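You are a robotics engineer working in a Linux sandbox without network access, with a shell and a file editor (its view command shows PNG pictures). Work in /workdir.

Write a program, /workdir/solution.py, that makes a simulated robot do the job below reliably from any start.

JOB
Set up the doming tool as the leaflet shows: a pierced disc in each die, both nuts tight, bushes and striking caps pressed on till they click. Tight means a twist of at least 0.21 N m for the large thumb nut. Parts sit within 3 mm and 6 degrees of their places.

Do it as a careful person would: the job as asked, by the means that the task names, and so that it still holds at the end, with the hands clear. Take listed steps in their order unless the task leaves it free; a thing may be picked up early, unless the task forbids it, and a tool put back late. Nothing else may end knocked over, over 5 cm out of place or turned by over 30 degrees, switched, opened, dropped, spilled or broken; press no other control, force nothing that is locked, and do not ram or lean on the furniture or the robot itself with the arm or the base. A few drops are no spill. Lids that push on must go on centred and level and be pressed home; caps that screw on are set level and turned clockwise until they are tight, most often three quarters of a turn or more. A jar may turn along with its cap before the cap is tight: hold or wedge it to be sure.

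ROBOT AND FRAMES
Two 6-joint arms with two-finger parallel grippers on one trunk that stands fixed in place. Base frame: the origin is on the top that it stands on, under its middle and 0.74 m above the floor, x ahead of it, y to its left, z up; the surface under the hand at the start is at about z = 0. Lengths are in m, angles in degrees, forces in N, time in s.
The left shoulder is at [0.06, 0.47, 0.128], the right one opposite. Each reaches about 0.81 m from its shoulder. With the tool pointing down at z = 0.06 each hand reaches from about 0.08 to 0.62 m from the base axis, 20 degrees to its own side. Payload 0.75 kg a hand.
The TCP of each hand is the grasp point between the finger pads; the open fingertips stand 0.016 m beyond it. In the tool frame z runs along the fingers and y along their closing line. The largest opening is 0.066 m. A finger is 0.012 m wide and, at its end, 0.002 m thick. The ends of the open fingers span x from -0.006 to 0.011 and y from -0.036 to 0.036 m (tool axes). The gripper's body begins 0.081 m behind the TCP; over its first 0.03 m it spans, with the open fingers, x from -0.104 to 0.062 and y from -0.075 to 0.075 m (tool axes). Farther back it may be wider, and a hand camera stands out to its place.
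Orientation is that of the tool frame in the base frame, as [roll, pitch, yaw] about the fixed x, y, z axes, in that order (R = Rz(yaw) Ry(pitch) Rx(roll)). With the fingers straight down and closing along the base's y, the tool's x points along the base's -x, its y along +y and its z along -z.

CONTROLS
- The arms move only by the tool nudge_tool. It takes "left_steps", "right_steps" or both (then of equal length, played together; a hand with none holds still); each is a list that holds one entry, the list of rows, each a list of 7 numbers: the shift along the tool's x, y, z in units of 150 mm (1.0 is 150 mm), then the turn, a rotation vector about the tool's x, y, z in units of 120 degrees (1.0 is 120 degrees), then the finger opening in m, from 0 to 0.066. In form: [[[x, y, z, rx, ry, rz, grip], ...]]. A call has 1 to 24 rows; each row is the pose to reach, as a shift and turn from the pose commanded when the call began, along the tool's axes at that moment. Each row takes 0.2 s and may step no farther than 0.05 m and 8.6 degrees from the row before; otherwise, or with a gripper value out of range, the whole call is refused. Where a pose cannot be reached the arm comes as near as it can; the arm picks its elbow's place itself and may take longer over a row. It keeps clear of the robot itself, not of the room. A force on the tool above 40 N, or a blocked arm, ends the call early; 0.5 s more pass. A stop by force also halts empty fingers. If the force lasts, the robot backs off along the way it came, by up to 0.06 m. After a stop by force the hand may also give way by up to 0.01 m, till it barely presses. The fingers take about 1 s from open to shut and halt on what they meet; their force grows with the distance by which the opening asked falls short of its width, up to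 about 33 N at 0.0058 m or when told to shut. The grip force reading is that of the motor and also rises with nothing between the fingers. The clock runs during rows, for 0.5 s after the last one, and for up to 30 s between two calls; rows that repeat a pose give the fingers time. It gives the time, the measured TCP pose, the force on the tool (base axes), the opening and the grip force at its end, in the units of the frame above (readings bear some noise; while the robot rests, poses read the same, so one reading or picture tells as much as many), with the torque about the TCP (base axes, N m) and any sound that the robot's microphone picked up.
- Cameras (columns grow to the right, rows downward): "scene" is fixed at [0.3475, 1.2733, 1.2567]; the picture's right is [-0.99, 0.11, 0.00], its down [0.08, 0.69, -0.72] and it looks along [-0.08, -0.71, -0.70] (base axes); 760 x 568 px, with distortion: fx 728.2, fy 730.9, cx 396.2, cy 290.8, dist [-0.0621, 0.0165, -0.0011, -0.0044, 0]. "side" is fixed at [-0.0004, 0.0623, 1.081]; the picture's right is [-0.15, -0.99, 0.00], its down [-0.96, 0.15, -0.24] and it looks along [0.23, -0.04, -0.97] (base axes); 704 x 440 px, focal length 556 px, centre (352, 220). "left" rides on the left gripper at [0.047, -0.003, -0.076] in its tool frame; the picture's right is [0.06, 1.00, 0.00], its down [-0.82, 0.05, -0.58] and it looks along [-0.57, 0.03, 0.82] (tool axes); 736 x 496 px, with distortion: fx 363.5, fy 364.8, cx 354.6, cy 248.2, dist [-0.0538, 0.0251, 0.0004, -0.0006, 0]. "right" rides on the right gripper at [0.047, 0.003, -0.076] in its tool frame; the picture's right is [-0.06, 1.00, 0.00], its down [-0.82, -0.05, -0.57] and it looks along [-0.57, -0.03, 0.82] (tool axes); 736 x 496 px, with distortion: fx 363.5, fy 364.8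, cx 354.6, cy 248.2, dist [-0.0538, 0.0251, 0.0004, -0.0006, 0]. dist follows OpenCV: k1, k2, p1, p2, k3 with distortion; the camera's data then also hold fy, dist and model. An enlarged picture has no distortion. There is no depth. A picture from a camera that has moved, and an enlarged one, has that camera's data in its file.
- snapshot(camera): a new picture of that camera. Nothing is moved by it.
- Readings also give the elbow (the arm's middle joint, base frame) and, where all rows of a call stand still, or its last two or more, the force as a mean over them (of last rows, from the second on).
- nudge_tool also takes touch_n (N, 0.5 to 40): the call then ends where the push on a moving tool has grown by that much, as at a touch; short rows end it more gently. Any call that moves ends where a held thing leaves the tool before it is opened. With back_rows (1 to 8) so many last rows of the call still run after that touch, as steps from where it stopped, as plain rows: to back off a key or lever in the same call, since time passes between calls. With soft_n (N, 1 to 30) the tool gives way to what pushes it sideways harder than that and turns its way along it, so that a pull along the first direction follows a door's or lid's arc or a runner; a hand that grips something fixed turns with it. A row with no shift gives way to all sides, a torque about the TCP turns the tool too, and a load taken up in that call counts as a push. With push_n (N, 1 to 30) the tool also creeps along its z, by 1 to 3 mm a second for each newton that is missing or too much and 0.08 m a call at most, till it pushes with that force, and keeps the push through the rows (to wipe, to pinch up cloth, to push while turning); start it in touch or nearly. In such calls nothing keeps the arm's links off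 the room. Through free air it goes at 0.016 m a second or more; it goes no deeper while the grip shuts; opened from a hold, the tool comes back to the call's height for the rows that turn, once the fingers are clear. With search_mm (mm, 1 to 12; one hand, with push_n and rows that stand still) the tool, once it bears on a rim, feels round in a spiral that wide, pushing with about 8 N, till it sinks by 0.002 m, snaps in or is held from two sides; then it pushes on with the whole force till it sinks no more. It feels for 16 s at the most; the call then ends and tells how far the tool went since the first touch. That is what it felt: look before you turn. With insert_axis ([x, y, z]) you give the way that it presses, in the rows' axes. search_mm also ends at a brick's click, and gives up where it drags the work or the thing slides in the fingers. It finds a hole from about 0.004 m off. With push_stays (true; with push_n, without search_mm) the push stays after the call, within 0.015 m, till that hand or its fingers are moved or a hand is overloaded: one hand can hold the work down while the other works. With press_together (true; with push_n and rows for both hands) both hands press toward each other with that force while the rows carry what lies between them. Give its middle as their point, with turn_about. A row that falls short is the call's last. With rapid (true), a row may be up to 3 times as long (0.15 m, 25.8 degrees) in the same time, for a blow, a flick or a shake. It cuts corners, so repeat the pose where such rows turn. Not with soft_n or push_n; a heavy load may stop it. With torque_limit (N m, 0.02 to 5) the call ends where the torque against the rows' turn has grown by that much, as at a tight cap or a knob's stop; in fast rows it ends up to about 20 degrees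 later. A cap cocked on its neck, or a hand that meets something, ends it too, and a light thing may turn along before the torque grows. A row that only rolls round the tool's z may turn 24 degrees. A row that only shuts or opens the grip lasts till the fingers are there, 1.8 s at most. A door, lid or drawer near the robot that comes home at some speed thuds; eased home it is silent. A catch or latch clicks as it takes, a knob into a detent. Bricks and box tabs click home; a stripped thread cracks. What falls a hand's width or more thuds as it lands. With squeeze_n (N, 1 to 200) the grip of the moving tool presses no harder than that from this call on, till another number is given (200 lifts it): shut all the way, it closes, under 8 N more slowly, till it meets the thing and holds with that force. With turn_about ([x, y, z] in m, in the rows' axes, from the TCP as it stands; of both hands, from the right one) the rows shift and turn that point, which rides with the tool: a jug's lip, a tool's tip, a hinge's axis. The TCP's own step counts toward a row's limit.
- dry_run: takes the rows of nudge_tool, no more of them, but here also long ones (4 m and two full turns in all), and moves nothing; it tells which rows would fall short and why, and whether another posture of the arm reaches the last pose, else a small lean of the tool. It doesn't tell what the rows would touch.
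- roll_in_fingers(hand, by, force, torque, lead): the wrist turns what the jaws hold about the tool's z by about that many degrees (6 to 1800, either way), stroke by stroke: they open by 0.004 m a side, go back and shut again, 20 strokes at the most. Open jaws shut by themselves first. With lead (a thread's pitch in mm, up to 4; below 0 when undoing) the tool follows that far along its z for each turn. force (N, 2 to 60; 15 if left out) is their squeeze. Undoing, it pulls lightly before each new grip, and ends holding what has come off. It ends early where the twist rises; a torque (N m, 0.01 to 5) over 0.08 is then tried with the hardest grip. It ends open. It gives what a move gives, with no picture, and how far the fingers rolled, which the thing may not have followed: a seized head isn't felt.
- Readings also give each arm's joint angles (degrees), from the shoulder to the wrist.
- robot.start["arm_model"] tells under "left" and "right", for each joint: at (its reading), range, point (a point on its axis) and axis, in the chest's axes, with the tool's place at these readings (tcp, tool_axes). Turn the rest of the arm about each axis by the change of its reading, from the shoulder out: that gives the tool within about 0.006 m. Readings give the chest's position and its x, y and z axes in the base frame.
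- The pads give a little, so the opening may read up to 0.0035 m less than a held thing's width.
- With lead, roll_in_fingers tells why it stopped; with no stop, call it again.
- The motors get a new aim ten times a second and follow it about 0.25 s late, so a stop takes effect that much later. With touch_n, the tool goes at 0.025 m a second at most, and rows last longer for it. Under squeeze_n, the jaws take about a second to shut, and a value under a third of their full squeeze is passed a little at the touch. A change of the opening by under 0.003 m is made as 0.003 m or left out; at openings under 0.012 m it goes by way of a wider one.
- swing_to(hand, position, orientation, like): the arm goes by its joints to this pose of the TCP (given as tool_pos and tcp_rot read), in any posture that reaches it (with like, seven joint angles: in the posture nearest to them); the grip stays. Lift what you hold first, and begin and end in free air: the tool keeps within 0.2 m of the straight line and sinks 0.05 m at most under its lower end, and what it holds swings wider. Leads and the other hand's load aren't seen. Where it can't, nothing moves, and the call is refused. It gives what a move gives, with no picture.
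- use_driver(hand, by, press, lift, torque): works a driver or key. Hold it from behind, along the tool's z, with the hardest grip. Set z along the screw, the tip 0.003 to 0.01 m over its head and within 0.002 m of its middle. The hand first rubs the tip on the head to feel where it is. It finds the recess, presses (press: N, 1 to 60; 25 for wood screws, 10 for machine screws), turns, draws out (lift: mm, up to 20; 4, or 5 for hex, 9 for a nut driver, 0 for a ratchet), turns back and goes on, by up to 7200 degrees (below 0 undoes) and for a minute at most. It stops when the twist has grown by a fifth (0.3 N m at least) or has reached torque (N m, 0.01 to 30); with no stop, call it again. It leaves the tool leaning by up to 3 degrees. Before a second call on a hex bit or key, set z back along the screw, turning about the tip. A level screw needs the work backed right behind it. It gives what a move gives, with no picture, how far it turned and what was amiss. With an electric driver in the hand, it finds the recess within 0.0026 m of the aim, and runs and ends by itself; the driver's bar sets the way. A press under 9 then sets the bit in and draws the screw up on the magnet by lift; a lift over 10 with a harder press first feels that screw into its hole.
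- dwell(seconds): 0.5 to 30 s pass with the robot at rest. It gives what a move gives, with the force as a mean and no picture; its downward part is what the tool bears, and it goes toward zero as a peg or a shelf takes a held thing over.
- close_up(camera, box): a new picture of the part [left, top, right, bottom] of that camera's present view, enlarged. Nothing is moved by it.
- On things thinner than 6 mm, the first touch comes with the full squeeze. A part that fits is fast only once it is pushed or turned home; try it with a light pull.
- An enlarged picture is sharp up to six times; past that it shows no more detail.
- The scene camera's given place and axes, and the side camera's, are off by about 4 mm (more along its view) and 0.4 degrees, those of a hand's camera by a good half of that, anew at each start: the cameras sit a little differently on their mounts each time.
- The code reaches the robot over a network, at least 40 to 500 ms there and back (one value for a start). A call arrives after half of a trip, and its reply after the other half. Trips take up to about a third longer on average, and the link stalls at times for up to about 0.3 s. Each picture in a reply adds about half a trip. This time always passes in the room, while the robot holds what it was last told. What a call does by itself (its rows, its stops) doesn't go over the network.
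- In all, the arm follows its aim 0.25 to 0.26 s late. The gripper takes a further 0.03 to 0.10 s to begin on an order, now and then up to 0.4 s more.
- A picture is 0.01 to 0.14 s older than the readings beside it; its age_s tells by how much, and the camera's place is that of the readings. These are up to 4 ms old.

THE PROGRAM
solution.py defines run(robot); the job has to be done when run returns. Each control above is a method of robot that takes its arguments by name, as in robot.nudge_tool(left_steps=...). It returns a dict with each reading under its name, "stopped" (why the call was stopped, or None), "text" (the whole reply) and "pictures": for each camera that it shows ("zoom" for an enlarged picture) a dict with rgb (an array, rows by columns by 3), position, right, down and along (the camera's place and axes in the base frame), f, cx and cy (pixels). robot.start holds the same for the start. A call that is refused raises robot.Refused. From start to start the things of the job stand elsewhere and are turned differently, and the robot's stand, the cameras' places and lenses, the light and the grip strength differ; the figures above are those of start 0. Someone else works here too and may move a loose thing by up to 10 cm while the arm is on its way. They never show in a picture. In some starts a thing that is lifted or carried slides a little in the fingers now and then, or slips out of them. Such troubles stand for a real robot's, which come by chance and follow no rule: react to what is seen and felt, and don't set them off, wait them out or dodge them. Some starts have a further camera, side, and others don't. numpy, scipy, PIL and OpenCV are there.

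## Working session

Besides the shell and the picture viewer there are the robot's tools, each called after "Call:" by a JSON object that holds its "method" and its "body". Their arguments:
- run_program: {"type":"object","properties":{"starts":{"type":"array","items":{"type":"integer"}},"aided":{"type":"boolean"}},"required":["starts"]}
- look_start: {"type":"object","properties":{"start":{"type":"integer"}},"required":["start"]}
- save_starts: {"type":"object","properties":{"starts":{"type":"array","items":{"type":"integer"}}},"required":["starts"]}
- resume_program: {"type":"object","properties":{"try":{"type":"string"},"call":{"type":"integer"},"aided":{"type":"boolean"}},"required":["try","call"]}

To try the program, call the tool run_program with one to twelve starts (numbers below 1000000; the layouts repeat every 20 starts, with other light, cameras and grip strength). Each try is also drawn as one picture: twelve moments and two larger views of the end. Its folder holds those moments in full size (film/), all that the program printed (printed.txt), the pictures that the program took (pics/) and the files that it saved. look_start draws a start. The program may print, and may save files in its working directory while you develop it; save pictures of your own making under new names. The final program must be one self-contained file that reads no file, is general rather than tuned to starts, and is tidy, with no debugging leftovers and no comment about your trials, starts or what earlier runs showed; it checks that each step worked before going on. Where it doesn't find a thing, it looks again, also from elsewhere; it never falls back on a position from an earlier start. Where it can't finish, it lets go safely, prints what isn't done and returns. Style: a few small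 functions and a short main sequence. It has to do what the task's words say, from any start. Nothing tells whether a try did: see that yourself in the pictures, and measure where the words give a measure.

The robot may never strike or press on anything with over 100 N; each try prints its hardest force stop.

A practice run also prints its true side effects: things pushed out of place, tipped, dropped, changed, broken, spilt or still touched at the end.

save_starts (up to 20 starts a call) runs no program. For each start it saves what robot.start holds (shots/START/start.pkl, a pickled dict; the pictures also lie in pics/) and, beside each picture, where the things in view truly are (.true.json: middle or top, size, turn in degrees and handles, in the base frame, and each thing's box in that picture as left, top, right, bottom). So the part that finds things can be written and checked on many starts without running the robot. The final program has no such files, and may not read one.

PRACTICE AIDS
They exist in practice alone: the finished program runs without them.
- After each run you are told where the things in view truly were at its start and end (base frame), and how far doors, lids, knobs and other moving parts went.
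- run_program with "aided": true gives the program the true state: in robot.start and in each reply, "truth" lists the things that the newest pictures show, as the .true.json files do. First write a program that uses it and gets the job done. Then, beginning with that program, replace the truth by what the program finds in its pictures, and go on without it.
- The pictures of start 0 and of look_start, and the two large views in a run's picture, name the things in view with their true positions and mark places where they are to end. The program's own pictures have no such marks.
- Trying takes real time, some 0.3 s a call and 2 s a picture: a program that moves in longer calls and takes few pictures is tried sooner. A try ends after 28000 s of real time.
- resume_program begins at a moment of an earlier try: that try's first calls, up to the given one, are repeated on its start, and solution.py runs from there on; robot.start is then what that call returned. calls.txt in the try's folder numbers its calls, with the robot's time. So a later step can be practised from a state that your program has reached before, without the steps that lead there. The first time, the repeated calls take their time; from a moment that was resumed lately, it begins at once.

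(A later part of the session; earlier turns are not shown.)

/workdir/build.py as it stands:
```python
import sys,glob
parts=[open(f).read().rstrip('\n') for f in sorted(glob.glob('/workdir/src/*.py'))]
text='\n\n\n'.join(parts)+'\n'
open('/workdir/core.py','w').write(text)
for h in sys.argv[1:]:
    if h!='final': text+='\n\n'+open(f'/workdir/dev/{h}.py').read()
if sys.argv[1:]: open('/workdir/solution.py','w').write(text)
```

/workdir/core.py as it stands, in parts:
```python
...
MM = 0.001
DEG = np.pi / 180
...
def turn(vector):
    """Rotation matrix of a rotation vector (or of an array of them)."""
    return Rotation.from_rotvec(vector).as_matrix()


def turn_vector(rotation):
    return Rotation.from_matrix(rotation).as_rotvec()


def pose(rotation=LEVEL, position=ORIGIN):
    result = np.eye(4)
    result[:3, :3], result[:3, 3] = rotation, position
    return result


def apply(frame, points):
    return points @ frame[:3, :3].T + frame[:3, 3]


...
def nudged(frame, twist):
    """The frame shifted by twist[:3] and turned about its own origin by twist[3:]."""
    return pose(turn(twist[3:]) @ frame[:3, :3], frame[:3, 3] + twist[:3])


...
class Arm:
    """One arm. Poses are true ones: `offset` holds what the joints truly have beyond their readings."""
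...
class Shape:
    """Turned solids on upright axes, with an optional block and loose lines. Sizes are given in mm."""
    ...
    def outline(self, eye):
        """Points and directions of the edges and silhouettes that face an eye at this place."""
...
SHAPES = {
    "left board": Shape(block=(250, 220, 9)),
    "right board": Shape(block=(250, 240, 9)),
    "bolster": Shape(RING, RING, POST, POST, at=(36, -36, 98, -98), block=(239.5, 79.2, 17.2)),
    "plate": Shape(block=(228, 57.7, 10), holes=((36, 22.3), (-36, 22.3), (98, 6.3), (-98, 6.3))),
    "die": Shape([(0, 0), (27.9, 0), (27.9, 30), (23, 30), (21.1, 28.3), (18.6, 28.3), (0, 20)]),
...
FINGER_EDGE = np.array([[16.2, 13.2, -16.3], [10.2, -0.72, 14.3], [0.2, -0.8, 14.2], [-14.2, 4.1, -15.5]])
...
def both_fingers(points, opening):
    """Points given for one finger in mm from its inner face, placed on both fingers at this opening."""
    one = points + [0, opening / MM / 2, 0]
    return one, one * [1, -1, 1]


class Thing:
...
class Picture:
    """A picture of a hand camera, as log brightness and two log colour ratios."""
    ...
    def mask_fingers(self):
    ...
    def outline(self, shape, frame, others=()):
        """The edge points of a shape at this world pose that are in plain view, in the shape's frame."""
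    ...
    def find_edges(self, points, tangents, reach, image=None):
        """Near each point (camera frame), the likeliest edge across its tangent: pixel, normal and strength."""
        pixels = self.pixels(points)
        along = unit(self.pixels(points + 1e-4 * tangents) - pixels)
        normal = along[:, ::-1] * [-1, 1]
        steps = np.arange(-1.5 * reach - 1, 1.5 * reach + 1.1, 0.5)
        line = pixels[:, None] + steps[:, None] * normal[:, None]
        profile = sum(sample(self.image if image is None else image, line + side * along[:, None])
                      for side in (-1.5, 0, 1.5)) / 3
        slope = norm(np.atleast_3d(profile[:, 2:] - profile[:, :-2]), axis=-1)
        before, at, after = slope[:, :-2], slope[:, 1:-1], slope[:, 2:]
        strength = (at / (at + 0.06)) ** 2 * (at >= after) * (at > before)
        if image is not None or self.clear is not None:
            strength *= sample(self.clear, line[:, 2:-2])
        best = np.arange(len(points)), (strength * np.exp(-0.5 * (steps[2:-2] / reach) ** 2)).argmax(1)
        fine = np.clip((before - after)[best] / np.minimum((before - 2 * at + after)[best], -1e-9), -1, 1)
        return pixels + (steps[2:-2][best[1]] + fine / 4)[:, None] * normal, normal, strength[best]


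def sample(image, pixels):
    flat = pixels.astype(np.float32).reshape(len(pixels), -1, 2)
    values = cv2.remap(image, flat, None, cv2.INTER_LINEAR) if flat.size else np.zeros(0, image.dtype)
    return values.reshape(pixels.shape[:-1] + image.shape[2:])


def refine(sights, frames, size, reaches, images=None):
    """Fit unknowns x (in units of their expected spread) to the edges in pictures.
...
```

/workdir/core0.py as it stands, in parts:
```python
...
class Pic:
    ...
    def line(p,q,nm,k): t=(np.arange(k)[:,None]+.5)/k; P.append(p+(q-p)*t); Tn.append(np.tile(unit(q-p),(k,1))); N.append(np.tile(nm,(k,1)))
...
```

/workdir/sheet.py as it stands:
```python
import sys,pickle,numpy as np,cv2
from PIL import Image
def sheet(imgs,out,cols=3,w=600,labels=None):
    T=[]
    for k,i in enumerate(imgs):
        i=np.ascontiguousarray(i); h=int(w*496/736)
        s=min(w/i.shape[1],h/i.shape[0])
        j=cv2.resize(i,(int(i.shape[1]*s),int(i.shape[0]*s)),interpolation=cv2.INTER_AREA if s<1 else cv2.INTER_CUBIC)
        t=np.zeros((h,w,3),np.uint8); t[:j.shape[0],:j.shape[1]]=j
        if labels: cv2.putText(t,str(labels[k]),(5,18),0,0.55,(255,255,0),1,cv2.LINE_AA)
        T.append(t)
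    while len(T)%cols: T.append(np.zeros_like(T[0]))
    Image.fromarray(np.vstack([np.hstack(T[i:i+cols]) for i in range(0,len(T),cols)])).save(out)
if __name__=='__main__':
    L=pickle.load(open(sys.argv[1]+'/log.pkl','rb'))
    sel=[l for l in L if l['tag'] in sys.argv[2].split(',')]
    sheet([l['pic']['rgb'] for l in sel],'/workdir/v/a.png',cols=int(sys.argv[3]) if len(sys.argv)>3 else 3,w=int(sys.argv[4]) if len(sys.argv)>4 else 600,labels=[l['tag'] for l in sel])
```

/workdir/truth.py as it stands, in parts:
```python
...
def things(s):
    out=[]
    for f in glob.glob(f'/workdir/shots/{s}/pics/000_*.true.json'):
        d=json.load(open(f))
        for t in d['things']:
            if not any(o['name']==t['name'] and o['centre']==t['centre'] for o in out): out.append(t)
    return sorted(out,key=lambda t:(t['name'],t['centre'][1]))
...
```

Call:
{"method": "run_program", "body": {"starts": [1,2,3,4,6,7,8,9,11,12,13,14]}}

```text
start 1: the program ran to its end; ended at 58 s after 30 calls; force stops 0; side effects: none; picture: runs/009_start1/film.png
truly, at the start (base frame, m): die bolster middle [0.322, -0.09, 0.046], turned -94.0 degrees; guide plate middle [0.345, -0.455, 0.026], turned 0.0 degrees; cup die middle [0.43, 0.232, 0.024], turned -90.0 degrees; pierced disc middle [0.35, 0.255, 0.024], turned -90.0 degrees; post sleeve middle [0.193, 0.031, 0.011], turned -179.0 degrees; thick washer middle [0.285, 0.265, 0.021], turned -90.0 degrees; doming punch middle [0.433, -0.285, 0.044], turned -90.0 degrees; cup die middle [0.415, 0.08, 0.024], turned 81.0 degrees; pierced disc middle [0.35, 0.18, 0.024], turned -90.0 degrees; post sleeve middle [0.232, 0.273, 0.03], turned 19.0 degrees; thick washer middle [0.285, 0.15, 0.021], turned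 -90.0 degrees; doming punch middle [0.433, -0.37, 0.044], turned -90.0 degrees; large thumb nut middle [0.243, 0.225, 0.017], turned -90.0 degrees; guide bush middle [0.314, -0.251, 0.02], turned 0.0 degrees; striking cap middle [0.219, -0.251, 0.016], turned -40.0 degrees; large thumb nut middle [0.236, 0.181, 0.017], turned -173.0 degrees
truly, at the end (base frame, m): die bolster middle [0.322, -0.09, 0.046], turned -94.0 degrees; guide plate middle [0.345, -0.455, 0.026], turned 0.0 degrees; cup die middle [0.43, 0.232, 0.024], turned -90.0 degrees; pierced disc middle [0.35, 0.255, 0.024], turned -90.0 degrees; post sleeve middle [0.193, 0.031, 0.011], turned -179.0 degrees; thick washer middle [0.285, 0.265, 0.021], turned -90.0 degrees; doming punch middle [0.433, -0.285, 0.044], turned -90.0 degrees; cup die middle [0.415, 0.08, 0.024], turned 81.0 degrees; pierced disc middle [0.35, 0.18, 0.024], turned -90.0 degrees; post sleeve middle [0.232, 0.273, 0.03], turned 19.0 degrees; thick washer middle [0.285, 0.15, 0.021], turned -90.0 degrees; doming punch middle [0.433, -0.37, 0.044], turned -90.0 degrees; large thumb nut middle [0.243, 0.225, 0.017], turned -90.0 degrees; guide bush middle [0.314, -0.251, 0.02], turned 0.0 degrees; striking cap middle [0.219, -0.251, 0.016], turned -40.0 degrees; large thumb nut middle [0.236, 0.181, 0.017], turned -173.0 degrees
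right -0.346 left 0.182 real 58 03:37:49 2128 2

start 2: the program ran to its end; ended at 55 s after 30 calls; force stops 0; side effects: none; picture: runs/009_start2/film.png
truly, at the start (base frame, m): die bolster middle [0.274, -0.098, 0.046], turned 40.0 degrees; guide plate middle [0.33, -0.446, 0.026], turned -5.0 degrees; cup die middle [0.423, 0.229, 0.024], turned -87.0 degrees; pierced disc middle [0.342, 0.247, 0.024], turned -87.0 degrees; post sleeve middle [0.281, 0.186, 0.03], turned 84.0 degrees; thick washer middle [0.276, 0.253, 0.021], turned -87.0 degrees; doming punch middle [0.431, -0.284, 0.044], turned -95.0 degrees; cup die middle [0.436, 0.11, 0.024], turned -123.0 degrees; pierced disc middle [0.346, 0.172, 0.024], turned -87.0 degrees; post sleeve middle [0.308, 0.087, 0.03], turned -120.0 degrees; thick washer middle [0.283, 0.138, 0.021], turned -87.0 degrees; doming punch middle [0.424, -0.368, 0.044], turned -95.0 degrees; large thumb nut middle [0.237, 0.211, 0.017], turned -87.0 degrees; guide bush middle [0.344, -0.276, 0.02], turned -95.0 degrees; striking cap middle [0.259, -0.269, 0.019], turned -95.0 degrees; large thumb nut middle [0.226, 0.106, 0.017], turned -54.0 degrees
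truly, at the end (base frame, m): die bolster middle [0.274, -0.098, 0.046], turned 40.0 degrees; guide plate middle [0.33, -0.446, 0.026], turned -5.0 degrees; cup die middle [0.423, 0.229, 0.024], turned -87.0 degrees; pierced disc middle [0.342, 0.247, 0.024], turned -87.0 degrees; post sleeve middle [0.281, 0.186, 0.03], turned 84.0 degrees; thick washer middle [0.276, 0.253, 0.021], turned -87.0 degrees; doming punch middle [0.431, -0.284, 0.044], turned -95.0 degrees; cup die middle [0.436, 0.11, 0.024], turned -123.0 degrees; pierced disc middle [0.346, 0.172, 0.024], turned -87.0 degrees; post sleeve middle [0.308, 0.087, 0.03], turned -120.0 degrees; thick washer middle [0.283, 0.138, 0.021], turned -87.0 degrees; doming punch middle [0.424, -0.368, 0.044], turned -95.0 degrees; large thumb nut middle [0.237, 0.211, 0.017], turned -87.0 degrees; guide bush middle [0.344, -0.276, 0.02], turned -95.0 degrees; striking cap middle [0.259, -0.269, 0.019], turned -95.0 degrees; large thumb nut middle [0.226, 0.106, 0.017], turned -54.0 degrees
right -0.338 left 0.174 real 64 03:37:16 2041 2

start 3: the program ran to its end; ended at 52 s after 30 calls; force stops 0; side effects: none; picture: runs/009_start3/film.png
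truly, at the start (base frame, m): die bolster middle [0.239, -0.123, 0.046], turned -161.0 degrees; guide plate middle [0.295, -0.505, 0.026], turned 0.0 degrees; cup die middle [0.379, 0.201, 0.024], turned -10.0 degrees; pierced disc middle [0.297, 0.206, 0.024], turned -90.0 degrees; post sleeve middle [0.336, -0.016, 0.011], turned -179.0 degrees; thick washer middle [0.232, 0.215, 0.021], turned -90.0 degrees; doming punch middle [0.383, -0.335, 0.044], turned -90.0 degrees; cup die middle [0.381, 0.111, 0.024], turned 150.0 degrees; pierced disc middle [0.297, 0.131, 0.024], turned -90.0 degrees; post sleeve middle [0.179, 0.025, 0.03], turned 170.0 degrees; thick washer middle [0.233, 0.1, 0.021], turned -90.0 degrees; doming punch middle [0.383, -0.42, 0.044], turned -90.0 degrees; large thumb nut middle [0.19, 0.175, 0.017], turned -90.0 degrees; guide bush middle [0.25, -0.291, 0.018], turned 51.0 degrees; striking cap middle [0.164, -0.345, 0.017], turned -147.0 degrees; large thumb nut middle [0.185, 0.132, 0.017], turned 95.0 degrees
truly, at the end (base frame, m): die bolster middle [0.239, -0.123, 0.046], turned -161.0 degrees; guide plate middle [0.295, -0.505, 0.026], turned 0.0 degrees; cup die middle [0.379, 0.201, 0.024], turned -10.0 degrees; pierced disc middle [0.297, 0.206, 0.024], turned -90.0 degrees; post sleeve middle [0.336, -0.016, 0.011], turned -179.0 degrees; thick washer middle [0.232, 0.215, 0.021], turned -90.0 degrees; doming punch middle [0.383, -0.335, 0.044], turned -90.0 degrees; cup die middle [0.381, 0.111, 0.024], turned 150.0 degrees; pierced disc middle [0.297, 0.131, 0.024], turned -90.0 degrees; post sleeve middle [0.179, 0.025, 0.03], turned 170.0 degrees; thick washer middle [0.233, 0.1, 0.021], turned -90.0 degrees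; doming punch middle [0.383, -0.42, 0.044], turned -90.0 degrees; large thumb nut middle [0.19, 0.175, 0.017], turned -90.0 degrees; guide bush middle [0.25, -0.291, 0.018], turned 51.0 degrees; striking cap middle [0.164, -0.345, 0.017], turned -147.0 degrees; large thumb nut middle [0.185, 0.132, 0.017], turned 95.0 degrees
right -0.426 left 0.122 real 62 03:37:10 2032 2

start 4: the program ran to its end; ended at 55 s after 30 calls; force stops 0; side effects: none; picture: runs/009_start4/film.png
truly, at the start (base frame, m): die bolster middle [0.282, -0.135, 0.046], turned -166.0 degrees; guide plate middle [0.345, -0.505, 0.026], turned 0.0 degrees; cup die middle [0.434, 0.207, 0.024], turned 88.0 degrees; pierced disc middle [0.349, 0.204, 0.024], turned -93.0 degrees; post sleeve middle [0.356, 0.043, 0.03], turned -161.0 degrees; thick washer middle [0.285, 0.218, 0.021], turned -93.0 degrees; doming punch middle [0.44, -0.242, 0.018], turned -1.0 degrees; cup die middle [0.422, 0.073, 0.024], turned -93.0 degrees; pierced disc middle [0.345, 0.129, 0.024], turned -93.0 degrees; post sleeve middle [0.22, 0.115, 0.03], turned -104.0 degrees; thick washer middle [0.278, 0.103, 0.021], turned -93.0 degrees; doming punch middle [0.408, -0.385, 0.044], turned 175.0 degrees; large thumb nut middle [0.271, 0.171, 0.017], turned 80.0 degrees; guide bush middle [0.327, -0.314, 0.02], turned -144.0 degrees; striking cap middle [0.26, -0.335, 0.019], turned -90.0 degrees; large thumb nut middle [0.224, 0.041, 0.017], turned -23.0 degrees
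truly, at the end (base frame, m): die bolster middle [0.282, -0.135, 0.046], turned -166.0 degrees; guide plate middle [0.345, -0.505, 0.026], turned 0.0 degrees; cup die middle [0.434, 0.207, 0.024], turned 88.0 degrees; pierced disc middle [0.349, 0.204, 0.024], turned -93.0 degrees; post sleeve middle [0.356, 0.043, 0.03], turned -161.0 degrees; thick washer middle [0.285, 0.218, 0.021], turned -93.0 degrees; doming punch middle [0.44, -0.242, 0.018], turned -1.0 degrees; cup die middle [0.422, 0.073, 0.024], turned -93.0 degrees; pierced disc middle [0.345, 0.129, 0.024], turned -93.0 degrees; post sleeve middle [0.22, 0.115, 0.03], turned -104.0 degrees; thick washer middle [0.278, 0.103, 0.021], turned -93.0 degrees; doming punch middle [0.408, -0.385, 0.044], turned 175.0 degrees; large thumb nut middle [0.271, 0.171, 0.017], turned 80.0 degrees; guide bush middle [0.327, -0.314, 0.02], turned -144.0 degrees; striking cap middle [0.26, -0.335, 0.019], turned -90.0 degrees; large thumb nut middle [0.224, 0.041, 0.017], turned -23.0 degrees
right -0.406 left 0.142 real 56 03:37:47 2132 2

start 6: the program ran to its end; ended at 59 s after 30 calls; force stops 0; side effects: none; picture: runs/009_start6/film.png
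truly, at the start (base frame, m): die bolster middle [0.293, -0.103, 0.046], turned 154.0 degrees; guide plate middle [0.324, -0.444, 0.026], turned -3.0 degrees; cup die middle [0.427, 0.264, 0.024], turned 10.0 degrees; pierced disc middle [0.35, 0.255, 0.024], turned -90.0 degrees; post sleeve middle [0.211, 0.04, 0.011], turned -179.0 degrees; thick washer middle [0.285, 0.265, 0.021], turned -90.0 degrees; doming punch middle [0.422, -0.279, 0.044], turned -93.0 degrees; cup die middle [0.43, 0.128, 0.024], turned -90.0 degrees; pierced disc middle [0.35, 0.18, 0.024], turned -90.0 degrees; post sleeve middle [0.222, 0.174, 0.03], turned -148.0 degrees; thick washer middle [0.285, 0.15, 0.021], turned -90.0 degrees; doming punch middle [0.417, -0.364, 0.044], turned -93.0 degrees; large thumb nut middle [0.272, 0.194, 0.017], turned -113.0 degrees; guide bush middle [0.343, -0.266, 0.02], turned -44.0 degrees; striking cap middle [0.24, -0.25, 0.019], turned 73.0 degrees; large thumb nut middle [0.307, 0.089, 0.017], turned -101.0 degrees
truly, at the end (base frame, m): die bolster middle [0.293, -0.103, 0.046], turned 154.0 degrees; guide plate middle [0.324, -0.444, 0.026], turned -3.0 degrees; cup die middle [0.427, 0.264, 0.024], turned 10.0 degrees; pierced disc middle [0.35, 0.255, 0.024], turned -90.0 degrees; post sleeve middle [0.211, 0.04, 0.011], turned -179.0 degrees; thick washer middle [0.285, 0.265, 0.021], turned -90.0 degrees; doming punch middle [0.422, -0.279, 0.044], turned -93.0 degrees; cup die middle [0.43, 0.128, 0.024], turned -90.0 degrees; pierced disc middle [0.35, 0.18, 0.024], turned -90.0 degrees; post sleeve middle [0.222, 0.174, 0.03], turned -148.0 degrees; thick washer middle [0.285, 0.15, 0.021], turned -90.0 degrees; large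 thumb nut middle [0.272, 0.194, 0.017], turned -113.0 degrees; guide bush middle [0.343, -0.266, 0.02], turned -44.0 degrees; striking cap middle [0.24, -0.25, 0.019], turned 73.0 degrees; large thumb nut middle [0.307, 0.089, 0.017], turned -101.0 degrees; guide bush middle [0.357, -0.347, 0.02], turned 72.0 degrees
right -0.362 left 0.186 real 59 03:37:50 2122 2

start 7: the program ran to its end; ended at 60 s after 30 calls; force stops 0; side effects: none; picture: runs/009_start7/film.png
truly, at the start (base frame, m): die bolster middle [0.288, -0.039, 0.046], turned -91.0 degrees; guide plate middle [0.345, -0.405, 0.026], turned 0.0 degrees; cup die middle [0.423, 0.322, 0.024], turned -141.0 degrees; pierced disc middle [0.35, 0.305, 0.024], turned -90.0 degrees; post sleeve middle [0.224, 0.223, 0.03], turned -153.0 degrees; thick washer middle [0.285, 0.315, 0.021], turned -90.0 degrees; doming punch middle [0.425, -0.134, 0.018], turned 3.0 degrees; cup die middle [0.435, 0.143, 0.024], turned 56.0 degrees; pierced disc middle [0.35, 0.23, 0.024], turned -90.0 degrees; post sleeve middle [0.298, 0.099, 0.02], turned -36.0 degrees; thick washer middle [0.285, 0.2, 0.021], turned -90.0 degrees; doming punch middle [0.433, -0.32, 0.044], turned -90.0 degrees; large thumb nut middle [0.243, 0.275, 0.017], turned -90.0 degrees; guide bush middle [0.348, -0.217, 0.02], turned 77.0 degrees; striking cap middle [0.263, -0.205, 0.019], turned 167.0 degrees; large thumb nut middle [0.228, 0.327, 0.017], turned 58.0 degrees
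truly, at the end (base frame, m): die bolster middle [0.288, -0.039, 0.046], turned -91.0 degrees; guide plate middle [0.345, -0.405, 0.026], turned 0.0 degrees; cup die middle [0.423, 0.322, 0.024], turned -141.0 degrees; pierced disc middle [0.35, 0.305, 0.024], turned -90.0 degrees; post sleeve middle [0.224, 0.223, 0.03], turned -153.0 degrees; thick washer middle [0.285, 0.315, 0.021], turned -90.0 degrees; doming punch middle [0.425, -0.134, 0.018], turned 3.0 degrees; cup die middle [0.435, 0.143, 0.024], turned 56.0 degrees; pierced disc middle [0.35, 0.23, 0.024], turned -90.0 degrees; post sleeve middle [0.298, 0.099, 0.02], turned -36.0 degrees; thick washer middle [0.285, 0.2, 0.021], turned -90.0 degrees; doming punch middle [0.433, -0.32, 0.044], turned -90.0 degrees; large thumb nut middle [0.243, 0.275, 0.017], turned -90.0 degrees; guide bush middle [0.348, -0.217, 0.02], turned 77.0 degrees; striking cap middle [0.263, -0.205, 0.019], turned 167.0 degrees; large thumb nut middle [0.228, 0.327, 0.017], turned 58.0 degrees
right -0.306 left 0.234 real 58 03:37:43 2103 2

start 8: the program ran to its end; ended at 52 s after 30 calls; force stops 0; side effects: none; picture: runs/009_start8/film.png
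truly, at the start (base frame, m): die bolster middle [0.322, -0.038, 0.046], turned -13.0 degrees; guide plate middle [0.345, -0.405, 0.026], turned 0.0 degrees; cup die middle [0.437, 0.258, 0.024], turned -40.0 degrees; pierced disc middle [0.35, 0.305, 0.024], turned -90.0 degrees; post sleeve middle [0.289, 0.124, 0.03], turned 135.0 degrees; thick washer middle [0.285, 0.315, 0.021], turned -90.0 degrees; doming punch middle [0.432, -0.143, 0.018], turned -177.0 degrees; cup die middle [0.43, 0.178, 0.024], turned -90.0 degrees; pierced disc middle [0.35, 0.23, 0.024], turned -90.0 degrees; post sleeve middle [0.278, 0.275, 0.03], turned -109.0 degrees; thick washer middle [0.285, 0.2, 0.021], turned -90.0 degrees; doming punch middle [0.433, -0.32, 0.044], turned -90.0 degrees; large thumb nut middle [0.224, 0.147, 0.017], turned -52.0 degrees; guide bush middle [0.345, -0.185, 0.016], turned -93.0 degrees; striking cap middle [0.246, -0.242, 0.019], turned -25.0 degrees; large thumb nut middle [0.372, 0.108, 0.009], turned 15.0 degrees
truly, at the end (base frame, m): die bolster middle [0.322, -0.038, 0.046], turned -13.0 degrees; guide plate middle [0.345, -0.405, 0.026], turned 0.0 degrees; cup die middle [0.437, 0.258, 0.024], turned -40.0 degrees; pierced disc middle [0.35, 0.305, 0.024], turned -90.0 degrees; post sleeve middle [0.289, 0.124, 0.03], turned 135.0 degrees; thick washer middle [0.285, 0.315, 0.021], turned -90.0 degrees; doming punch middle [0.432, -0.143, 0.018], turned -177.0 degrees; cup die middle [0.43, 0.178, 0.024], turned -90.0 degrees; pierced disc middle [0.35, 0.23, 0.024], turned -90.0 degrees; post sleeve middle [0.278, 0.275, 0.03], turned -109.0 degrees; thick washer middle [0.285, 0.2, 0.021], turned -90.0 degrees; doming punch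 middle [0.433, -0.32, 0.044], turned -90.0 degrees; large thumb nut middle [0.224, 0.147, 0.017], turned -52.0 degrees; guide bush middle [0.345, -0.185, 0.016], turned -93.0 degrees; striking cap middle [0.246, -0.242, 0.019], turned -25.0 degrees; large thumb nut middle [0.372, 0.108, 0.009], turned 15.0 degrees
right -0.266 left 0.246 real 58 03:36:40 1971 2

start 9: the program ran to its end; ended at 54 s after 30 calls; force stops 0; side effects: none; picture: runs/009_start9/film.png
truly, at the start (base frame, m): die bolster middle [0.24, 0.047, 0.046], turned 34.0 degrees; guide plate middle [0.274, -0.305, 0.026], turned -7.0 degrees; cup die middle [0.38, 0.382, 0.024], turned -90.0 degrees; pierced disc middle [0.3, 0.405, 0.024], turned -90.0 degrees; post sleeve middle [0.149, 0.203, 0.011], turned -43.0 degrees; thick washer middle [0.235, 0.415, 0.021], turned -90.0 degrees; doming punch middle [0.381, -0.146, 0.044], turned -97.0 degrees; cup die middle [0.38, 0.278, 0.024], turned -90.0 degrees; pierced disc middle [0.3, 0.33, 0.024], turned -90.0 degrees; post sleeve middle [0.382, 0.204, 0.021], turned 37.0 degrees; thick washer middle [0.235, 0.3, 0.021], turned -90.0 degrees; doming punch middle [0.371, -0.231, 0.044], turned -97.0 degrees; large thumb nut middle [0.204, 0.351, 0.017], turned 143.0 degrees; guide bush middle [0.303, -0.107, 0.02], turned 2.0 degrees; striking cap middle [0.198, -0.117, 0.019], turned 94.0 degrees; large thumb nut middle [0.281, 0.277, 0.017], turned -91.0 degrees
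truly, at the end (base frame, m): die bolster middle [0.24, 0.047, 0.046], turned 34.0 degrees; guide plate middle [0.274, -0.305, 0.026], turned -7.0 degrees; cup die middle [0.38, 0.382, 0.024], turned -90.0 degrees; pierced disc middle [0.3, 0.405, 0.024], turned -90.0 degrees; post sleeve middle [0.149, 0.203, 0.011], turned -43.0 degrees; thick washer middle [0.235, 0.415, 0.021], turned -90.0 degrees; doming punch middle [0.381, -0.146, 0.044], turned -97.0 degrees; cup die middle [0.38, 0.278, 0.024], turned -90.0 degrees; pierced disc middle [0.3, 0.33, 0.024], turned -90.0 degrees; post sleeve middle [0.382, 0.204, 0.021], turned 37.0 degrees; thick washer middle [0.235, 0.3, 0.021], turned -90.0 degrees; doming punch middle [0.371, -0.231, 0.044], turned -97.0 degrees; large thumb nut middle [0.204, 0.351, 0.017], turned 143.0 degrees; guide bush middle [0.303, -0.107, 0.02], turned 2.0 degrees; striking cap middle [0.198, -0.117, 0.019], turned 94.0 degrees; large thumb nut middle [0.281, 0.277, 0.017], turned -91.0 degrees
right -0.186 left 0.326 real 62 03:37:17 2062 2

start 11: the program ran to its end; ended at 65 s after 30 calls; force stops 0; side effects: none; picture: runs/009_start11/film.png
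truly, at the start (base frame, m): die bolster middle [0.27, -0.089, 0.046], turned -100.0 degrees; guide plate middle [0.345, -0.455, 0.026], turned 0.0 degrees; cup die middle [0.425, 0.283, 0.024], turned 52.0 degrees; pierced disc middle [0.35, 0.255, 0.024], turned -90.0 degrees; post sleeve middle [0.41, 0.043, 0.011], turned 173.0 degrees; thick washer middle [0.285, 0.265, 0.021], turned -90.0 degrees; doming punch middle [0.443, -0.191, 0.018], turned 0.0 degrees; cup die middle [0.43, 0.128, 0.024], turned -90.0 degrees; pierced disc middle [0.35, 0.18, 0.024], turned -90.0 degrees; post sleeve middle [0.288, 0.071, 0.03], turned -115.0 degrees; thick washer middle [0.285, 0.15, 0.021], turned -90.0 degrees; doming punch middle [0.433, -0.37, 0.044], turned -90.0 degrees; large thumb nut middle [0.235, 0.248, 0.017], turned -59.0 degrees; guide bush middle [0.345, -0.285, 0.02], turned -90.0 degrees; striking cap middle [0.239, -0.307, 0.019], turned 62.0 degrees; large thumb nut middle [0.243, 0.13, 0.017], turned -90.0 degrees
truly, at the end (base frame, m): die bolster middle [0.27, -0.089, 0.046], turned -100.0 degrees; guide plate middle [0.345, -0.455, 0.026], turned 0.0 degrees; cup die middle [0.425, 0.283, 0.024], turned 52.0 degrees; pierced disc middle [0.35, 0.255, 0.024], turned -90.0 degrees; post sleeve middle [0.41, 0.043, 0.011], turned 173.0 degrees; thick washer middle [0.285, 0.265, 0.021], turned -90.0 degrees; doming punch middle [0.443, -0.191, 0.018], turned 0.0 degrees; cup die middle [0.43, 0.128, 0.024], turned -90.0 degrees; pierced disc middle [0.35, 0.18, 0.024], turned -90.0 degrees; post sleeve middle [0.288, 0.071, 0.03], turned -115.0 degrees; thick washer middle [0.285, 0.15, 0.021], turned -90.0 degrees; doming punch middle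 [0.433, -0.37, 0.044], turned -90.0 degrees; large thumb nut middle [0.235, 0.248, 0.017], turned -59.0 degrees; guide bush middle [0.345, -0.285, 0.02], turned -90.0 degrees; striking cap middle [0.239, -0.307, 0.019], turned 62.0 degrees; large thumb nut middle [0.243, 0.13, 0.017], turned -90.0 degrees
right -0.374 left 0.178 real 67 03:36:48 1981 2

start 12: the program ran to its end; ended at 60 s after 30 calls; force stops 0; side effects: none; picture: runs/009_start12/film.png
truly, at the start (base frame, m): die bolster middle [0.233, -0.096, 0.046], turned -89.0 degrees; guide plate middle [0.299, -0.468, 0.026], turned 2.0 degrees; cup die middle [0.381, 0.207, 0.024], turned 75.0 degrees; pierced disc middle [0.3, 0.255, 0.024], turned -90.0 degrees; post sleeve middle [0.199, 0.04, 0.021], turned 12.0 degrees; thick washer middle [0.235, 0.265, 0.021], turned -90.0 degrees; doming punch middle [0.381, -0.295, 0.044], turned -88.0 degrees; cup die middle [0.38, 0.128, 0.024], turned -90.0 degrees; pierced disc middle [0.3, 0.18, 0.024], turned -90.0 degrees; post sleeve middle [0.326, 0.111, 0.03], turned -176.0 degrees; thick washer middle [0.235, 0.15, 0.021], turned -90.0 degrees; doming punch middle [0.384, -0.38, 0.044], turned -88.0 degrees; large thumb nut middle [0.296, 0.06, 0.009], turned -83.0 degrees; guide bush middle [0.303, -0.275, 0.02], turned 101.0 degrees; striking cap middle [0.194, -0.319, 0.019], turned 3.0 degrees; large thumb nut middle [0.181, 0.199, 0.017], turned 157.0 degrees
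truly, at the end (base frame, m): die bolster middle [0.233, -0.096, 0.046], turned -89.0 degrees; guide plate middle [0.299, -0.468, 0.026], turned 2.0 degrees; cup die middle [0.381, 0.207, 0.024], turned 75.0 degrees; pierced disc middle [0.3, 0.255, 0.024], turned -90.0 degrees; post sleeve middle [0.199, 0.04, 0.021], turned 12.0 degrees; thick washer middle [0.235, 0.265, 0.021], turned -90.0 degrees; doming punch middle [0.381, -0.295, 0.044], turned -88.0 degrees; cup die middle [0.38, 0.128, 0.024], turned -90.0 degrees; pierced disc middle [0.3, 0.18, 0.024], turned -90.0 degrees; post sleeve middle [0.326, 0.111, 0.03], turned -176.0 degrees; thick washer middle [0.235, 0.15, 0.021], turned -90.0 degrees; doming punch middle [0.384, -0.38, 0.044], turned -88.0 degrees; large thumb nut middle [0.296, 0.06, 0.009], turned -83.0 degrees; guide bush middle [0.303, -0.275, 0.02], turned 101.0 degrees; striking cap middle [0.194, -0.319, 0.019], turned 3.0 degrees; large thumb nut middle [0.181, 0.199, 0.017], turned 157.0 degrees
right -0.378 left 0.178 real 67 03:36:48 1987 2

start 13: the program ran to its end; ended at 62 s after 30 calls; force stops 0; side effects: none; picture: runs/009_start13/film.png
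truly, at the start (base frame, m): die bolster middle [0.319, -0.143, 0.046], turned 34.0 degrees; guide plate middle [0.351, -0.506, 0.026], turned 1.0 degrees; cup die middle [0.415, 0.157, 0.024], turned 174.0 degrees; pierced disc middle [0.35, 0.205, 0.024], turned -90.0 degrees; post sleeve middle [0.42, 0.218, 0.03], turned 131.0 degrees; thick washer middle [0.285, 0.215, 0.021], turned -90.0 degrees; doming punch middle [0.436, -0.335, 0.044], turned -89.0 degrees; cup die middle [0.431, 0.035, 0.024], turned -21.0 degrees; pierced disc middle [0.35, 0.13, 0.024], turned -90.0 degrees; post sleeve middle [0.223, 0.049, 0.03], turned -43.0 degrees; thick washer middle [0.285, 0.1, 0.021], turned -90.0 degrees; doming punch middle [0.437, -0.42, 0.044], turned -89.0 degrees; large thumb nut middle [0.246, 0.153, 0.017], turned 72.0 degrees; guide bush middle [0.348, -0.336, 0.02], turned -89.0 degrees; striking cap middle [0.263, -0.338, 0.019], turned -89.0 degrees; large thumb nut middle [0.306, 0.002, 0.008], turned -127.0 degrees
truly, at the end (base frame, m): die bolster middle [0.319, -0.143, 0.046], turned 34.0 degrees; guide plate middle [0.351, -0.506, 0.026], turned 1.0 degrees; cup die middle [0.415, 0.157, 0.024], turned 174.0 degrees; pierced disc middle [0.35, 0.205, 0.024], turned -90.0 degrees; post sleeve middle [0.42, 0.218, 0.03], turned 131.0 degrees; thick washer middle [0.285, 0.215, 0.021], turned -90.0 degrees; doming punch middle [0.436, -0.335, 0.044], turned -89.0 degrees; cup die middle [0.431, 0.035, 0.024], turned -21.0 degrees; pierced disc middle [0.35, 0.13, 0.024], turned -90.0 degrees; post sleeve middle [0.223, 0.049, 0.03], turned -43.0 degrees; thick washer middle [0.285, 0.1, 0.021], turned -90.0 degrees; doming punch middle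 [0.437, -0.42, 0.044], turned -89.0 degrees; large thumb nut middle [0.246, 0.153, 0.017], turned 72.0 degrees; guide bush middle [0.348, -0.336, 0.02], turned -89.0 degrees; striking cap middle [0.263, -0.338, 0.019], turned -89.0 degrees; large thumb nut middle [0.306, 0.002, 0.008], turned -127.0 degrees
right -0.394 left 0.134 real 67 03:37:19 2049 2

start 14: the program ran to its end; ended at 62 s after 30 calls; force stops 0; side effects: none; picture: runs/009_start14/film.png
truly, at the start (base frame, m): die bolster middle [0.231, 0.006, 0.046], turned 3.0 degrees; guide plate middle [0.276, -0.4, 0.026], turned -4.0 degrees; cup die middle [0.368, 0.234, 0.024], turned 166.0 degrees; pierced disc middle [0.3, 0.305, 0.024], turned -90.0 degrees; post sleeve middle [0.36, 0.174, 0.03], turned 80.0 degrees; thick washer middle [0.235, 0.315, 0.021], turned -90.0 degrees; doming punch middle [0.383, -0.147, 0.018], turned -5.0 degrees; cup die middle [0.366, 0.104, 0.021], turned -107.0 degrees; pierced disc middle [0.3, 0.23, 0.024], turned -90.0 degrees; post sleeve middle [0.248, 0.25, 0.03], turned -103.0 degrees; thick washer middle [0.235, 0.2, 0.021], turned -90.0 degrees; doming punch middle [0.369, -0.321, 0.044], turned -94.0 degrees; large thumb nut middle [0.208, 0.125, 0.017], turned 84.0 degrees; guide bush middle [0.287, -0.231, 0.02], turned -94.0 degrees; striking cap middle [0.201, -0.196, 0.019], turned 63.0 degrees; large thumb nut middle [0.27, 0.148, 0.017], turned -45.0 degrees
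truly, at the end (base frame, m): die bolster middle [0.231, 0.006, 0.046], turned 3.0 degrees; guide plate middle [0.276, -0.4, 0.026], turned -4.0 degrees; cup die middle [0.368, 0.234, 0.024], turned 166.0 degrees; pierced disc middle [0.3, 0.305, 0.024], turned -90.0 degrees; post sleeve middle [0.36, 0.174, 0.03], turned 80.0 degrees; thick washer middle [0.235, 0.315, 0.021], turned -90.0 degrees; doming punch middle [0.383, -0.147, 0.018], turned -5.0 degrees; cup die middle [0.366, 0.104, 0.021], turned -107.0 degrees; pierced disc middle [0.3, 0.23, 0.024], turned -90.0 degrees; post sleeve middle [0.248, 0.25, 0.03], turned -103.0 degrees; thick washer middle [0.235, 0.2, 0.021], turned -90.0 degrees; doming punch middle [0.369, -0.321, 0.044], turned -94.0 degrees; large thumb nut middle [0.208, 0.125, 0.017], turned 84.0 degrees; guide bush middle [0.287, -0.231, 0.02], turned -94.0 degrees; striking cap middle [0.201, -0.196, 0.019], turned 63.0 degrees; large thumb nut middle [0.27, 0.148, 0.017], turned -45.0 degrees
right -0.274 left 0.238 real 66 03:36:50 2000 2
```

```bash
sed -n 120,136p /tmp/ps.txt
```

```text
03:36:02
  PID   RSS %CPU CMD
    1 17520  0.5 /process_api --firecracker-init --addr 0.0.0.0:2024 --max-ws-buffer-size 32768 --block-local-connection
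  444  4920  0.0 bash /dev/fd/3
03:36:07
```

```bash
cd /workdir && cat > src/50_calibrate.py <<'EOF'
# ---------------------------------------------------------------- calibration

# Ranges of log brightness, log(R/G) and log(B/G), each relative to the table's.
COLOURS = {
    "wood": [(-0.7, 2), (0.18, 0.55), (-0.45, -0.02)],
    "slate": [(-1.3, 0.5), (-0.06, 0.18), (0.09, 0.5)],
}
MOUNT_SPREAD = np.repeat([2.5 * MM, 0.3 * DEG], 3)
FLAT_SPREAD = np.array([20 * MM, 20 * MM, 0.2 * MM, 0.05 * DEG, 0.05 * DEG, 8 * DEG])


def likeness(picture, colours, name):
    """How well pixel values of this picture fit a named colour, from 0 to 1."""
    values = (colours - picture.arm.table_colour) / np.float32([1, 2.5, 2])
    low, high = np.float32(COLOURS[name]).T
    inside = np.minimum(values - low, high - values) / np.float32([0.2, 0.07, 0.07])
    return np.clip(inside.min(-1) + 0.5, 0, 1)


def table_grid(x_range, y_range, z, step):
    return np.stack(np.meshgrid(np.arange(*x_range, step), np.arange(*y_range, step), z, indexing="ij"), -1).squeeze()


def learn_table_colour(arm, pictures):
    """The table is the greenest large thing in view; all colours are judged against it."""
    grid, colours = table_grid((0.1, 0.44), (-0.6, 0.6), 0, 0.005), []
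    for picture in pictures:
        pixels = picture.pixels(apply(inv(picture.camera), grid))
        colours.append(sample(picture.image, pixels)[sample(picture.clear, pixels) > 0])
    colours = np.vstack(colours)
    arm.table_colour = np.median(colours[abs(colours[:, 1] - np.percentile(colours[:, 1], 22)) < 0.1], axis=0)


def mosaic(pictures, points, name):
    """The share of the pictures that show this colour at these points, and how many pictures show them at all."""
    total = count = 0
    for picture in pictures:
        pixels = picture.pixels(apply(inv(picture.camera), points))
        clear = sample(picture.clear, pixels)
        total = total + clear * likeness(picture, sample(picture.image, pixels), name)
        count = count + clear
    return total / np.maximum(count, 1), count


def find_slab(pictures, kind, colour, y_range, headings, z=0.0):
    """Roughly where a large oblong thing lies, by its colour."""
    step, (length, width, height) = 0.004, SHAPES[kind].block[1] * [2, 2, 1]
    grid = table_grid((0.04, 0.56), (y_range[0] - 0.16, y_range[1] + 0.16), z + height, step)
    share, count = mosaic(pictures, grid, colour)
    evidence = ((share - 0.4) * (count > 0)).astype(np.float32)
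    a, b = np.mgrid[-38:39, -38:39] * step
    best = []
    for heading in headings:
        along, across = a * np.cos(heading) + b * np.sin(heading), b * np.cos(heading) - a * np.sin(heading)
        beyond = np.maximum(abs(along) - length / 2, abs(across) - width / 2)
        score = cv2.filter2D(evidence, -1, np.float32(2 * (beyond < 0) - 1 * (beyond < 0.016)))[30:-30, 40:-40]
        spot = np.unravel_index(score.argmax(), score.shape)
        best.append((score[spot], heading, *grid[30:-30, 40:-40][spot][:2]))
    _, heading, x, y = max(best)
    return Thing(kind, pose(turn(heading * Z), [x, y, z]))


def calibrate_mount(arm, pictures):
    """Find where the hand camera truly sits, from the outline of its open fingers."""
    picture = pictures[0]
    lines = [line for finger in both_fingers(FINGER_EDGE, picture.opening) for line in zip(finger, finger[1:])]
    points, tangents, _ = Shape(lines=lines).edges
    blend = np.log(sum(np.exp(each.image[..., 0]) for each in pictures))
    blend = np.minimum(blend, np.percentile(blend[picture.clear > 0], 2))

    def mount(x):
        return nudged(arm.given_mount, x * MOUNT_SPREAD * [1, 1, 1, 0, 0, 0])

    x, fits = refine([(picture, points, tangents)], lambda x: [inv(mount(x))], 6, (24, 12, 6, 3, 1.5), {picture: blend})
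    arm.mount = mount(x)
    for each in pictures:
        each.mask_fingers()
    return fits[0].mean()


def calibrate_joints(pictures, landmarks, reaches, images=None):
    """Fit the arms' joint offsets and the places of the landmarks to all these pictures at once."""
    arms = [arm for arm in dict.fromkeys(picture.arm for picture in pictures)]
    offsets, frames = [arm.offset for arm in arms], [thing.frame for thing in landmarks]
    sights = [(picture, *picture.outline(thing.shape, thing.frame, set(landmarks) - {thing}), thing)
              for picture in pictures for thing in landmarks]
    sights = [sight for sight in sights if len(sight[1]) > 15]

    def place(x):
        x = x.reshape(-1, 6)
        for arm, offset, change in zip(arms, offsets, x):
            arm.offset = offset + change * 2 * DEG
        for thing, frame, change in zip(landmarks, frames, x[len(arms):]):
            thing.frame = nudged(frame, change * FLAT_SPREAD)
        views = {picture: inv(picture.camera) for picture in pictures}
        return [views[sight[0]] @ sight[3].frame for sight in sights]

    x, fits = refine([sight[:3] for sight in sights], place, 6 * (len(arms) + len(landmarks)), reaches, images)
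    place(x)
    return np.concatenate(fits).mean()


def calibrate_arm(arm, pictures):
    """Calibrate one arm on the parts board before it, and return that board."""
    learn_table_colour(arm, pictures)
    calibrate_mount(arm, pictures)
    board = find_slab(pictures, arm.side + " board", "wood", np.sort(arm.sign * np.array([0.08, 0.48])),
                      np.arange(-12, 13, 3) * DEG)
    woods = {}
    for picture in pictures:
        wood = cv2.morphologyEx(likeness(picture, picture.image, "wood"), cv2.MORPH_CLOSE, np.ones((31, 31)))
        woods[picture] = cv2.GaussianBlur(cv2.morphologyEx(wood, cv2.MORPH_OPEN, np.ones((9, 9))), (0, 0), 2)
    for reaches in (40, 30), (20, 12, 8):
        calibrate_joints(pictures, [board], reaches, woods)
    calibrate_joints(pictures, [board], (6, 4, 3))
    return board
EOF
python3 - <<'EOF'
s=open('/workdir/src/40_vision.py').read()
s=s.replace("""        if image is not None or self.clear is not None:
            strength *= sample(self.clear, line[:, 2:-2])
""","""        if image is None or image.max() <= 1:
            strength *= sample(self.clear, line[:, 2:-2])
""")
open('/workdir/src/40_vision.py','w').write(s)
EOF
cat > devlib.py <<'EOF'
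from core import *
import pickle,glob,time,truth
from sheet import sheet
np.set_printoptions(precision=2,suppress=True,linewidth=200)
class Fake: pass
def load(s,run='009'):
    f=sorted(glob.glob(f'/workdir/runs/{run}_start{s}/log.pkl'))[-1]
    st,L=pickle.load(open(f,'rb')); r=Fake(); r.start=st
    arms={k:Arm(r,k) for k in('left','right')}; P={k:[] for k in arms}
    for l in L:
        if 'pic' in l and l['tag']!='f':
            a=arms[l['side']]; a.opening=l['opening']; p=Picture(a,l['pic']); p.rgb=l['pic']['rgb']; P[a.side].append(p)
    return arms,P
def dots(o,uv,scale=1,col=(0,255,0)):
    for u,v in (uv+.5)*scale-.5: cv2.circle(o,(int(u*16),int(v*16)),13,col,-1,cv2.LINE_AA,4)
def draw(p,things,scale=1,gamma=0.7,mask=True):
    o=(255*(p.rgb/255.)**gamma).astype(np.uint8)
    if mask: o[p.clear==0,2]+=50
    o=cv2.resize(o,None,fx=scale,fy=scale,interpolation=cv2.INTER_CUBIC)
    for t in things:
        P,_=p.outline(t.shape,t.frame,[u for u in things if u is not t])
        if len(P): dots(o,p.pixels(apply(inv(p.camera)@t.frame,P)),scale)
    return o
EOF
cat > t1.py <<'EOF'
from devlib import *
import sys
O=[]
for s in map(int,sys.argv[1:]):
    arms,P=load(s); t0=time.time(); B=[]
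    for k,a in arms.items():
        B.append(calibrate_arm(a,P[k])); q=calibrate_mount(a,P[k]); m=(a.mount-a.given_mount)[:3,3]/MM
        print(s,k,'fing %.2f'%q,m,a.offset/DEG,'fit %.2f'%calibrate_joints(P[k],B[-1:],(2,)),B[-1].frame[:3,3]/MM,a.table_colour)
    al=P['left']+P['right']; y=(B[0].frame[1,3]+B[1].frame[1,3])/2
    bol=find_slab(al,'bolster','slate',(y-0.1,y+0.1),np.arange(0,180,4)*DEG); f0=bol.frame
    calibrate_joints(al,B+[bol],(10,6)); q=calibrate_joints(al,B+[bol],(4,3,2))
    tr=[t for t in truth.things(s) if t['name']=='die bolster'][0]
    print('  bolster %.2f'%q,f0[:2,3]/MM-np.array(tr['centre'][:2])*1000,bol.frame[:2,3]/MM-np.array(tr['centre'][:2])*1000,'%.1f'%((turn_vector(bol.frame[:3,:3])[2]/DEG-tr['yaw']+90)%180-90),arms['left'].offset/DEG,arms['right'].offset/DEG,'%.1fs'%(time.time()-t0))
    if len(sys.argv)==2: sheet([draw(p,B+[bol]) for p in al],'v/a.png',4,480)
EOF
python3 build.py; python3 t1.py 1 2 3 4 6 7 8 9 11 12 13 14
```

```text
1 left fing 0.97 [1.99 1.12 1.04] [-0.02  0.18 -0.61 -0.04 -0.11 -2.32] fit 0.80 [347.9  180.47   0.09] [ 4.68 -0.29 -0.09]
1 right fing 0.93 [0.77 0.17 1.27] [ 1.75 -0.19  0.41 -4.33 -3.04  5.  ] fit 0.59 [ 350.53 -366.23    0.06] [ 4.68 -0.24 -0.13]
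  bolster 0.66 [2.   1.12] [5.33 0.53] 0.5 [ 0.18 -0.04 -0.38 -0.02 -0.38 -2.34] [ 1.69  0.63 -0.22 -4.57 -2.6   5.31] 2.8s
2 left fing 0.98 [-0.47  0.67 -0.12] [-0.64 -0.15 -0.27  1.27 -0.26  0.17] fit 0.78 [342.76 173.24   0.06] [ 4.93 -0.31 -0.06]
2 right fing 0.95 [1.83 1.53 0.77] [ 0.9   0.07 -0.29 -2.76  1.44 -0.34] fit 0.65 [ 333.47 -362.59   -0.13] [ 4.98 -0.28 -0.11]
  bolster 0.71 [-2.   -0.68] [-0.18  0.24] -0.7 [-0.77 -0.26 -0.13  1.24 -0.49  0.2 ] [ 0.78  0.38 -0.62 -2.89  1.35 -0.27] 2.7s
3 left fing 0.97 [ 0.02 -0.28  0.87] [-0.91  0.3   0.05  2.61 -0.25 -0.58] fit 0.85 [291.51 132.86   0.  ] [ 4.71 -0.32 -0.13]
3 right fing 0.97 [ 0.1  -0.    2.35] [ 0.19 -0.02 -0.11  0.43 -2.23  3.05] fit 0.70 [ 303.34 -419.98    0.04] [ 4.87 -0.26 -0.07]
  bolster 0.65 [5.   3.44] [4.36 2.6 ] 0.6 [-0.74  0.5  -0.22  2.63 -0.1  -0.53] [ 0.79  0.04 -0.25  0.42 -2.18  3.  ] 2.6s
4 left fing 0.79 [ 1.14  1.89 -3.19] [ 1.17 -0.26 -0.37 -4.14  1.29 -1.5 ] fit 0.79 [335.96 125.56  -0.11] [ 4.8  -0.16 -0.12]
4 right fing 0.98 [-0.86 -0.2  -0.32] [ 0.87  0.25 -0.54 -1.87  0.72 -0.85] fit 0.67 [ 343.09 -420.79   -0.15] [ 4.8  -0.21 -0.19]
  bolster 0.75 [-6.   -0.61] [-1.33 -1.45] -0.4 [ 1.59 -0.41 -0.24 -4.12  1.27 -1.53] [ 0.59  0.01 -0.34 -1.83  0.53 -0.79] 2.5s
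6 left fing 0.92 [-1.42  0.11  0.75] [ 0.72 -0.18  0.42 -1.82 -0.16 -0.65] fit 0.71 [342.74 178.65   0.07] [ 4.77 -0.27 -0.03]
6 right fing 0.74 [ 1.18  1.3  -3.39] [-0.28 -0.63  0.13  2.8   1.76  0.65] fit 0.50 [ 319.11 -355.66   -0.18] [ 4.73 -0.37 -0.02]
  bolster 0.55 [-13.    2.5] [-8.23 -0.68] 0.1 [ 0.43 -0.3   0.6  -1.68 -0.21 -0.65] [-0.91 -0.81  0.46  2.7   1.51  0.68] 2.5s
7 left fing 0.97 [-0.77 -0.75  1.99] [-0.78 -0.05 -0.09  2.17 -1.8   0.45] fit 0.74 [351.5  231.52  -0.06] [ 4.65 -0.22 -0.16]
7 right fing 0.92 [ 3.65 -0.73 -5.76] [ 0.92  0.27 -0.6  -2.49 -0.62  0.2 ] fit 0.59 [ 348.83 -321.68   -0.09] [ 4.78 -0.3  -0.15]
  bolster 0.69 [ 4.   -2.08] [ 6.66 -0.66] -0.4 [-0.82  0.11 -0.24  2.24 -1.98  0.45] [ 0.72  0.12 -0.64 -2.63 -0.97  0.13] 2.6s
8 left fing 0.97 [-0.14 -1.03 -2.57] [ 0.67 -0.27 -0.01 -2.2  -0.68 -1.04] fit 0.70 [346.62 228.    -0.1 ] [ 4.77 -0.34 -0.08]
8 right fing 0.85 [-1.24 -0.13  2.44] [ 0.51  0.4  -0.5  -1.6  -1.07  0.75] fit 0.64 [ 350.51 -318.93   -0.07] [ 4.8  -0.33 -0.07]
  bolster 0.67 [2.   0.54] [5.01 0.56] -0.1 [ 1.15 -0.42  0.14 -2.18 -0.76 -1.11] [ 0.52  0.56 -0.69 -1.71 -0.99  0.96] 2.6s
9 left fing 0.76 [ 2.   -1.81  0.22] [ 0.07 -0.11  0.33 -0.39  1.02  0.14] fit 0.74 [289.45 329.47  -0.14] [ 4.67 -0.25 -0.15]
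9 right fing 0.95 [ 0.59  0.91 -0.53] [ 0.06  0.31 -0.65 -0.38 -0.74 -0.96] fit 0.72 [ 288.67 -223.37    0.08] [ 4.71 -0.35 -0.11]
  bolster 0.56 [-0.   -1.95] [-0.63 -0.25] 0.5 [ 0.42 -0.06  0.24 -0.36  1.06  0.06] [ 0.71 -0.2  -0.09 -0.35 -1.19 -1.02] 2.4s
11 left fing 0.97 [-0.62  1.91  3.81] [-0.26 -0.21  0.12  0.65  0.25  0.86] fit 0.65 [343.14 182.28  -0.11] [ 4.63 -0.44  0.06]
11 right fing 0.90 [ 3.27  3.35 -2.16] [-0.33 -0.59  0.44  2.34  0.77 -1.  ] fit 0.66 [ 338.32 -366.59    0.08] [ 4.76 -0.3  -0.04]
  bolster 0.67 [-6.    4.84] [-4.77  1.59] -0.3 [-0.55 -0.54  0.55  0.63 -0.04  0.79] [-0.82  0.02 -0.09  2.31  1.11 -0.99] 2.5s
12 left fing 0.97 [-0.33  1.27 -1.58] [-0.65  0.2  -0.43  1.56  0.1   0.52] fit 0.86 [296.86 181.3   -0.06] [ 4.83 -0.34 -0.05]
12 right fing 0.83 [-0.27 -1.16  0.83] [-0.23  0.31 -0.36  1.88  1.55 -1.2 ] fit 0.61 [ 290.34 -379.5     0.12] [ 4.75 -0.29 -0.1 ]
  bolster 0.57 [-5.   0.9] [-1.47  0.33] -1.7 [-0.74  0.05 -0.24  1.57 -0.08  0.54] [-0.89  0.33 -0.39  1.82  1.53 -1.21] 2.5s
13 left fing 0.98 [-1.08  0.1   1.51] [ 0.01 -0.04 -0.33  0.65  0.48  4.63] fit 0.69 [346.86 135.25  -0.08] [ 4.66 -0.33 -0.12]
13 right fing 0.92 [3.06 1.38 1.8 ] [ 1.55 -0.43 -0.26 -1.91  2.33  7.9 ] fit 0.44 [ 339.6  -426.76   -0.01] [ 4.7  -0.3  -0.15]
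  bolster 0.49 [1.   5.25] [3.82 2.42] 0.6 [ 0.06  0.02 -0.42  0.5   0.29  4.73] [ 0.07 -0.41 -0.7  -1.3   2.54  7.45] 2.6s
14 left fing 0.96 [ 0.78 -1.56 -0.3 ] [-0.2  -0.33  0.29  0.54 -0.92  1.43] fit 0.80 [295.85 232.57   0.15] [ 4.94 -0.26 -0.11]
14 right fing 0.89 [ 2.21 -0.96 -1.82] [ 2.28 -0.61  0.74 -5.82  1.16 -0.14] fit 0.63 [ 273.04 -322.      0.1 ] [ 4.66 -0.26 -0.1 ]
  bolster 0.60 [1.   1.28] [-1.2   1.18] 0.1 [-0.56 -0.08 -0.    0.6  -0.68  1.4 ] [ 1.83  0.08 -0.08 -5.42  1.52 -0.36] 2.4s
```

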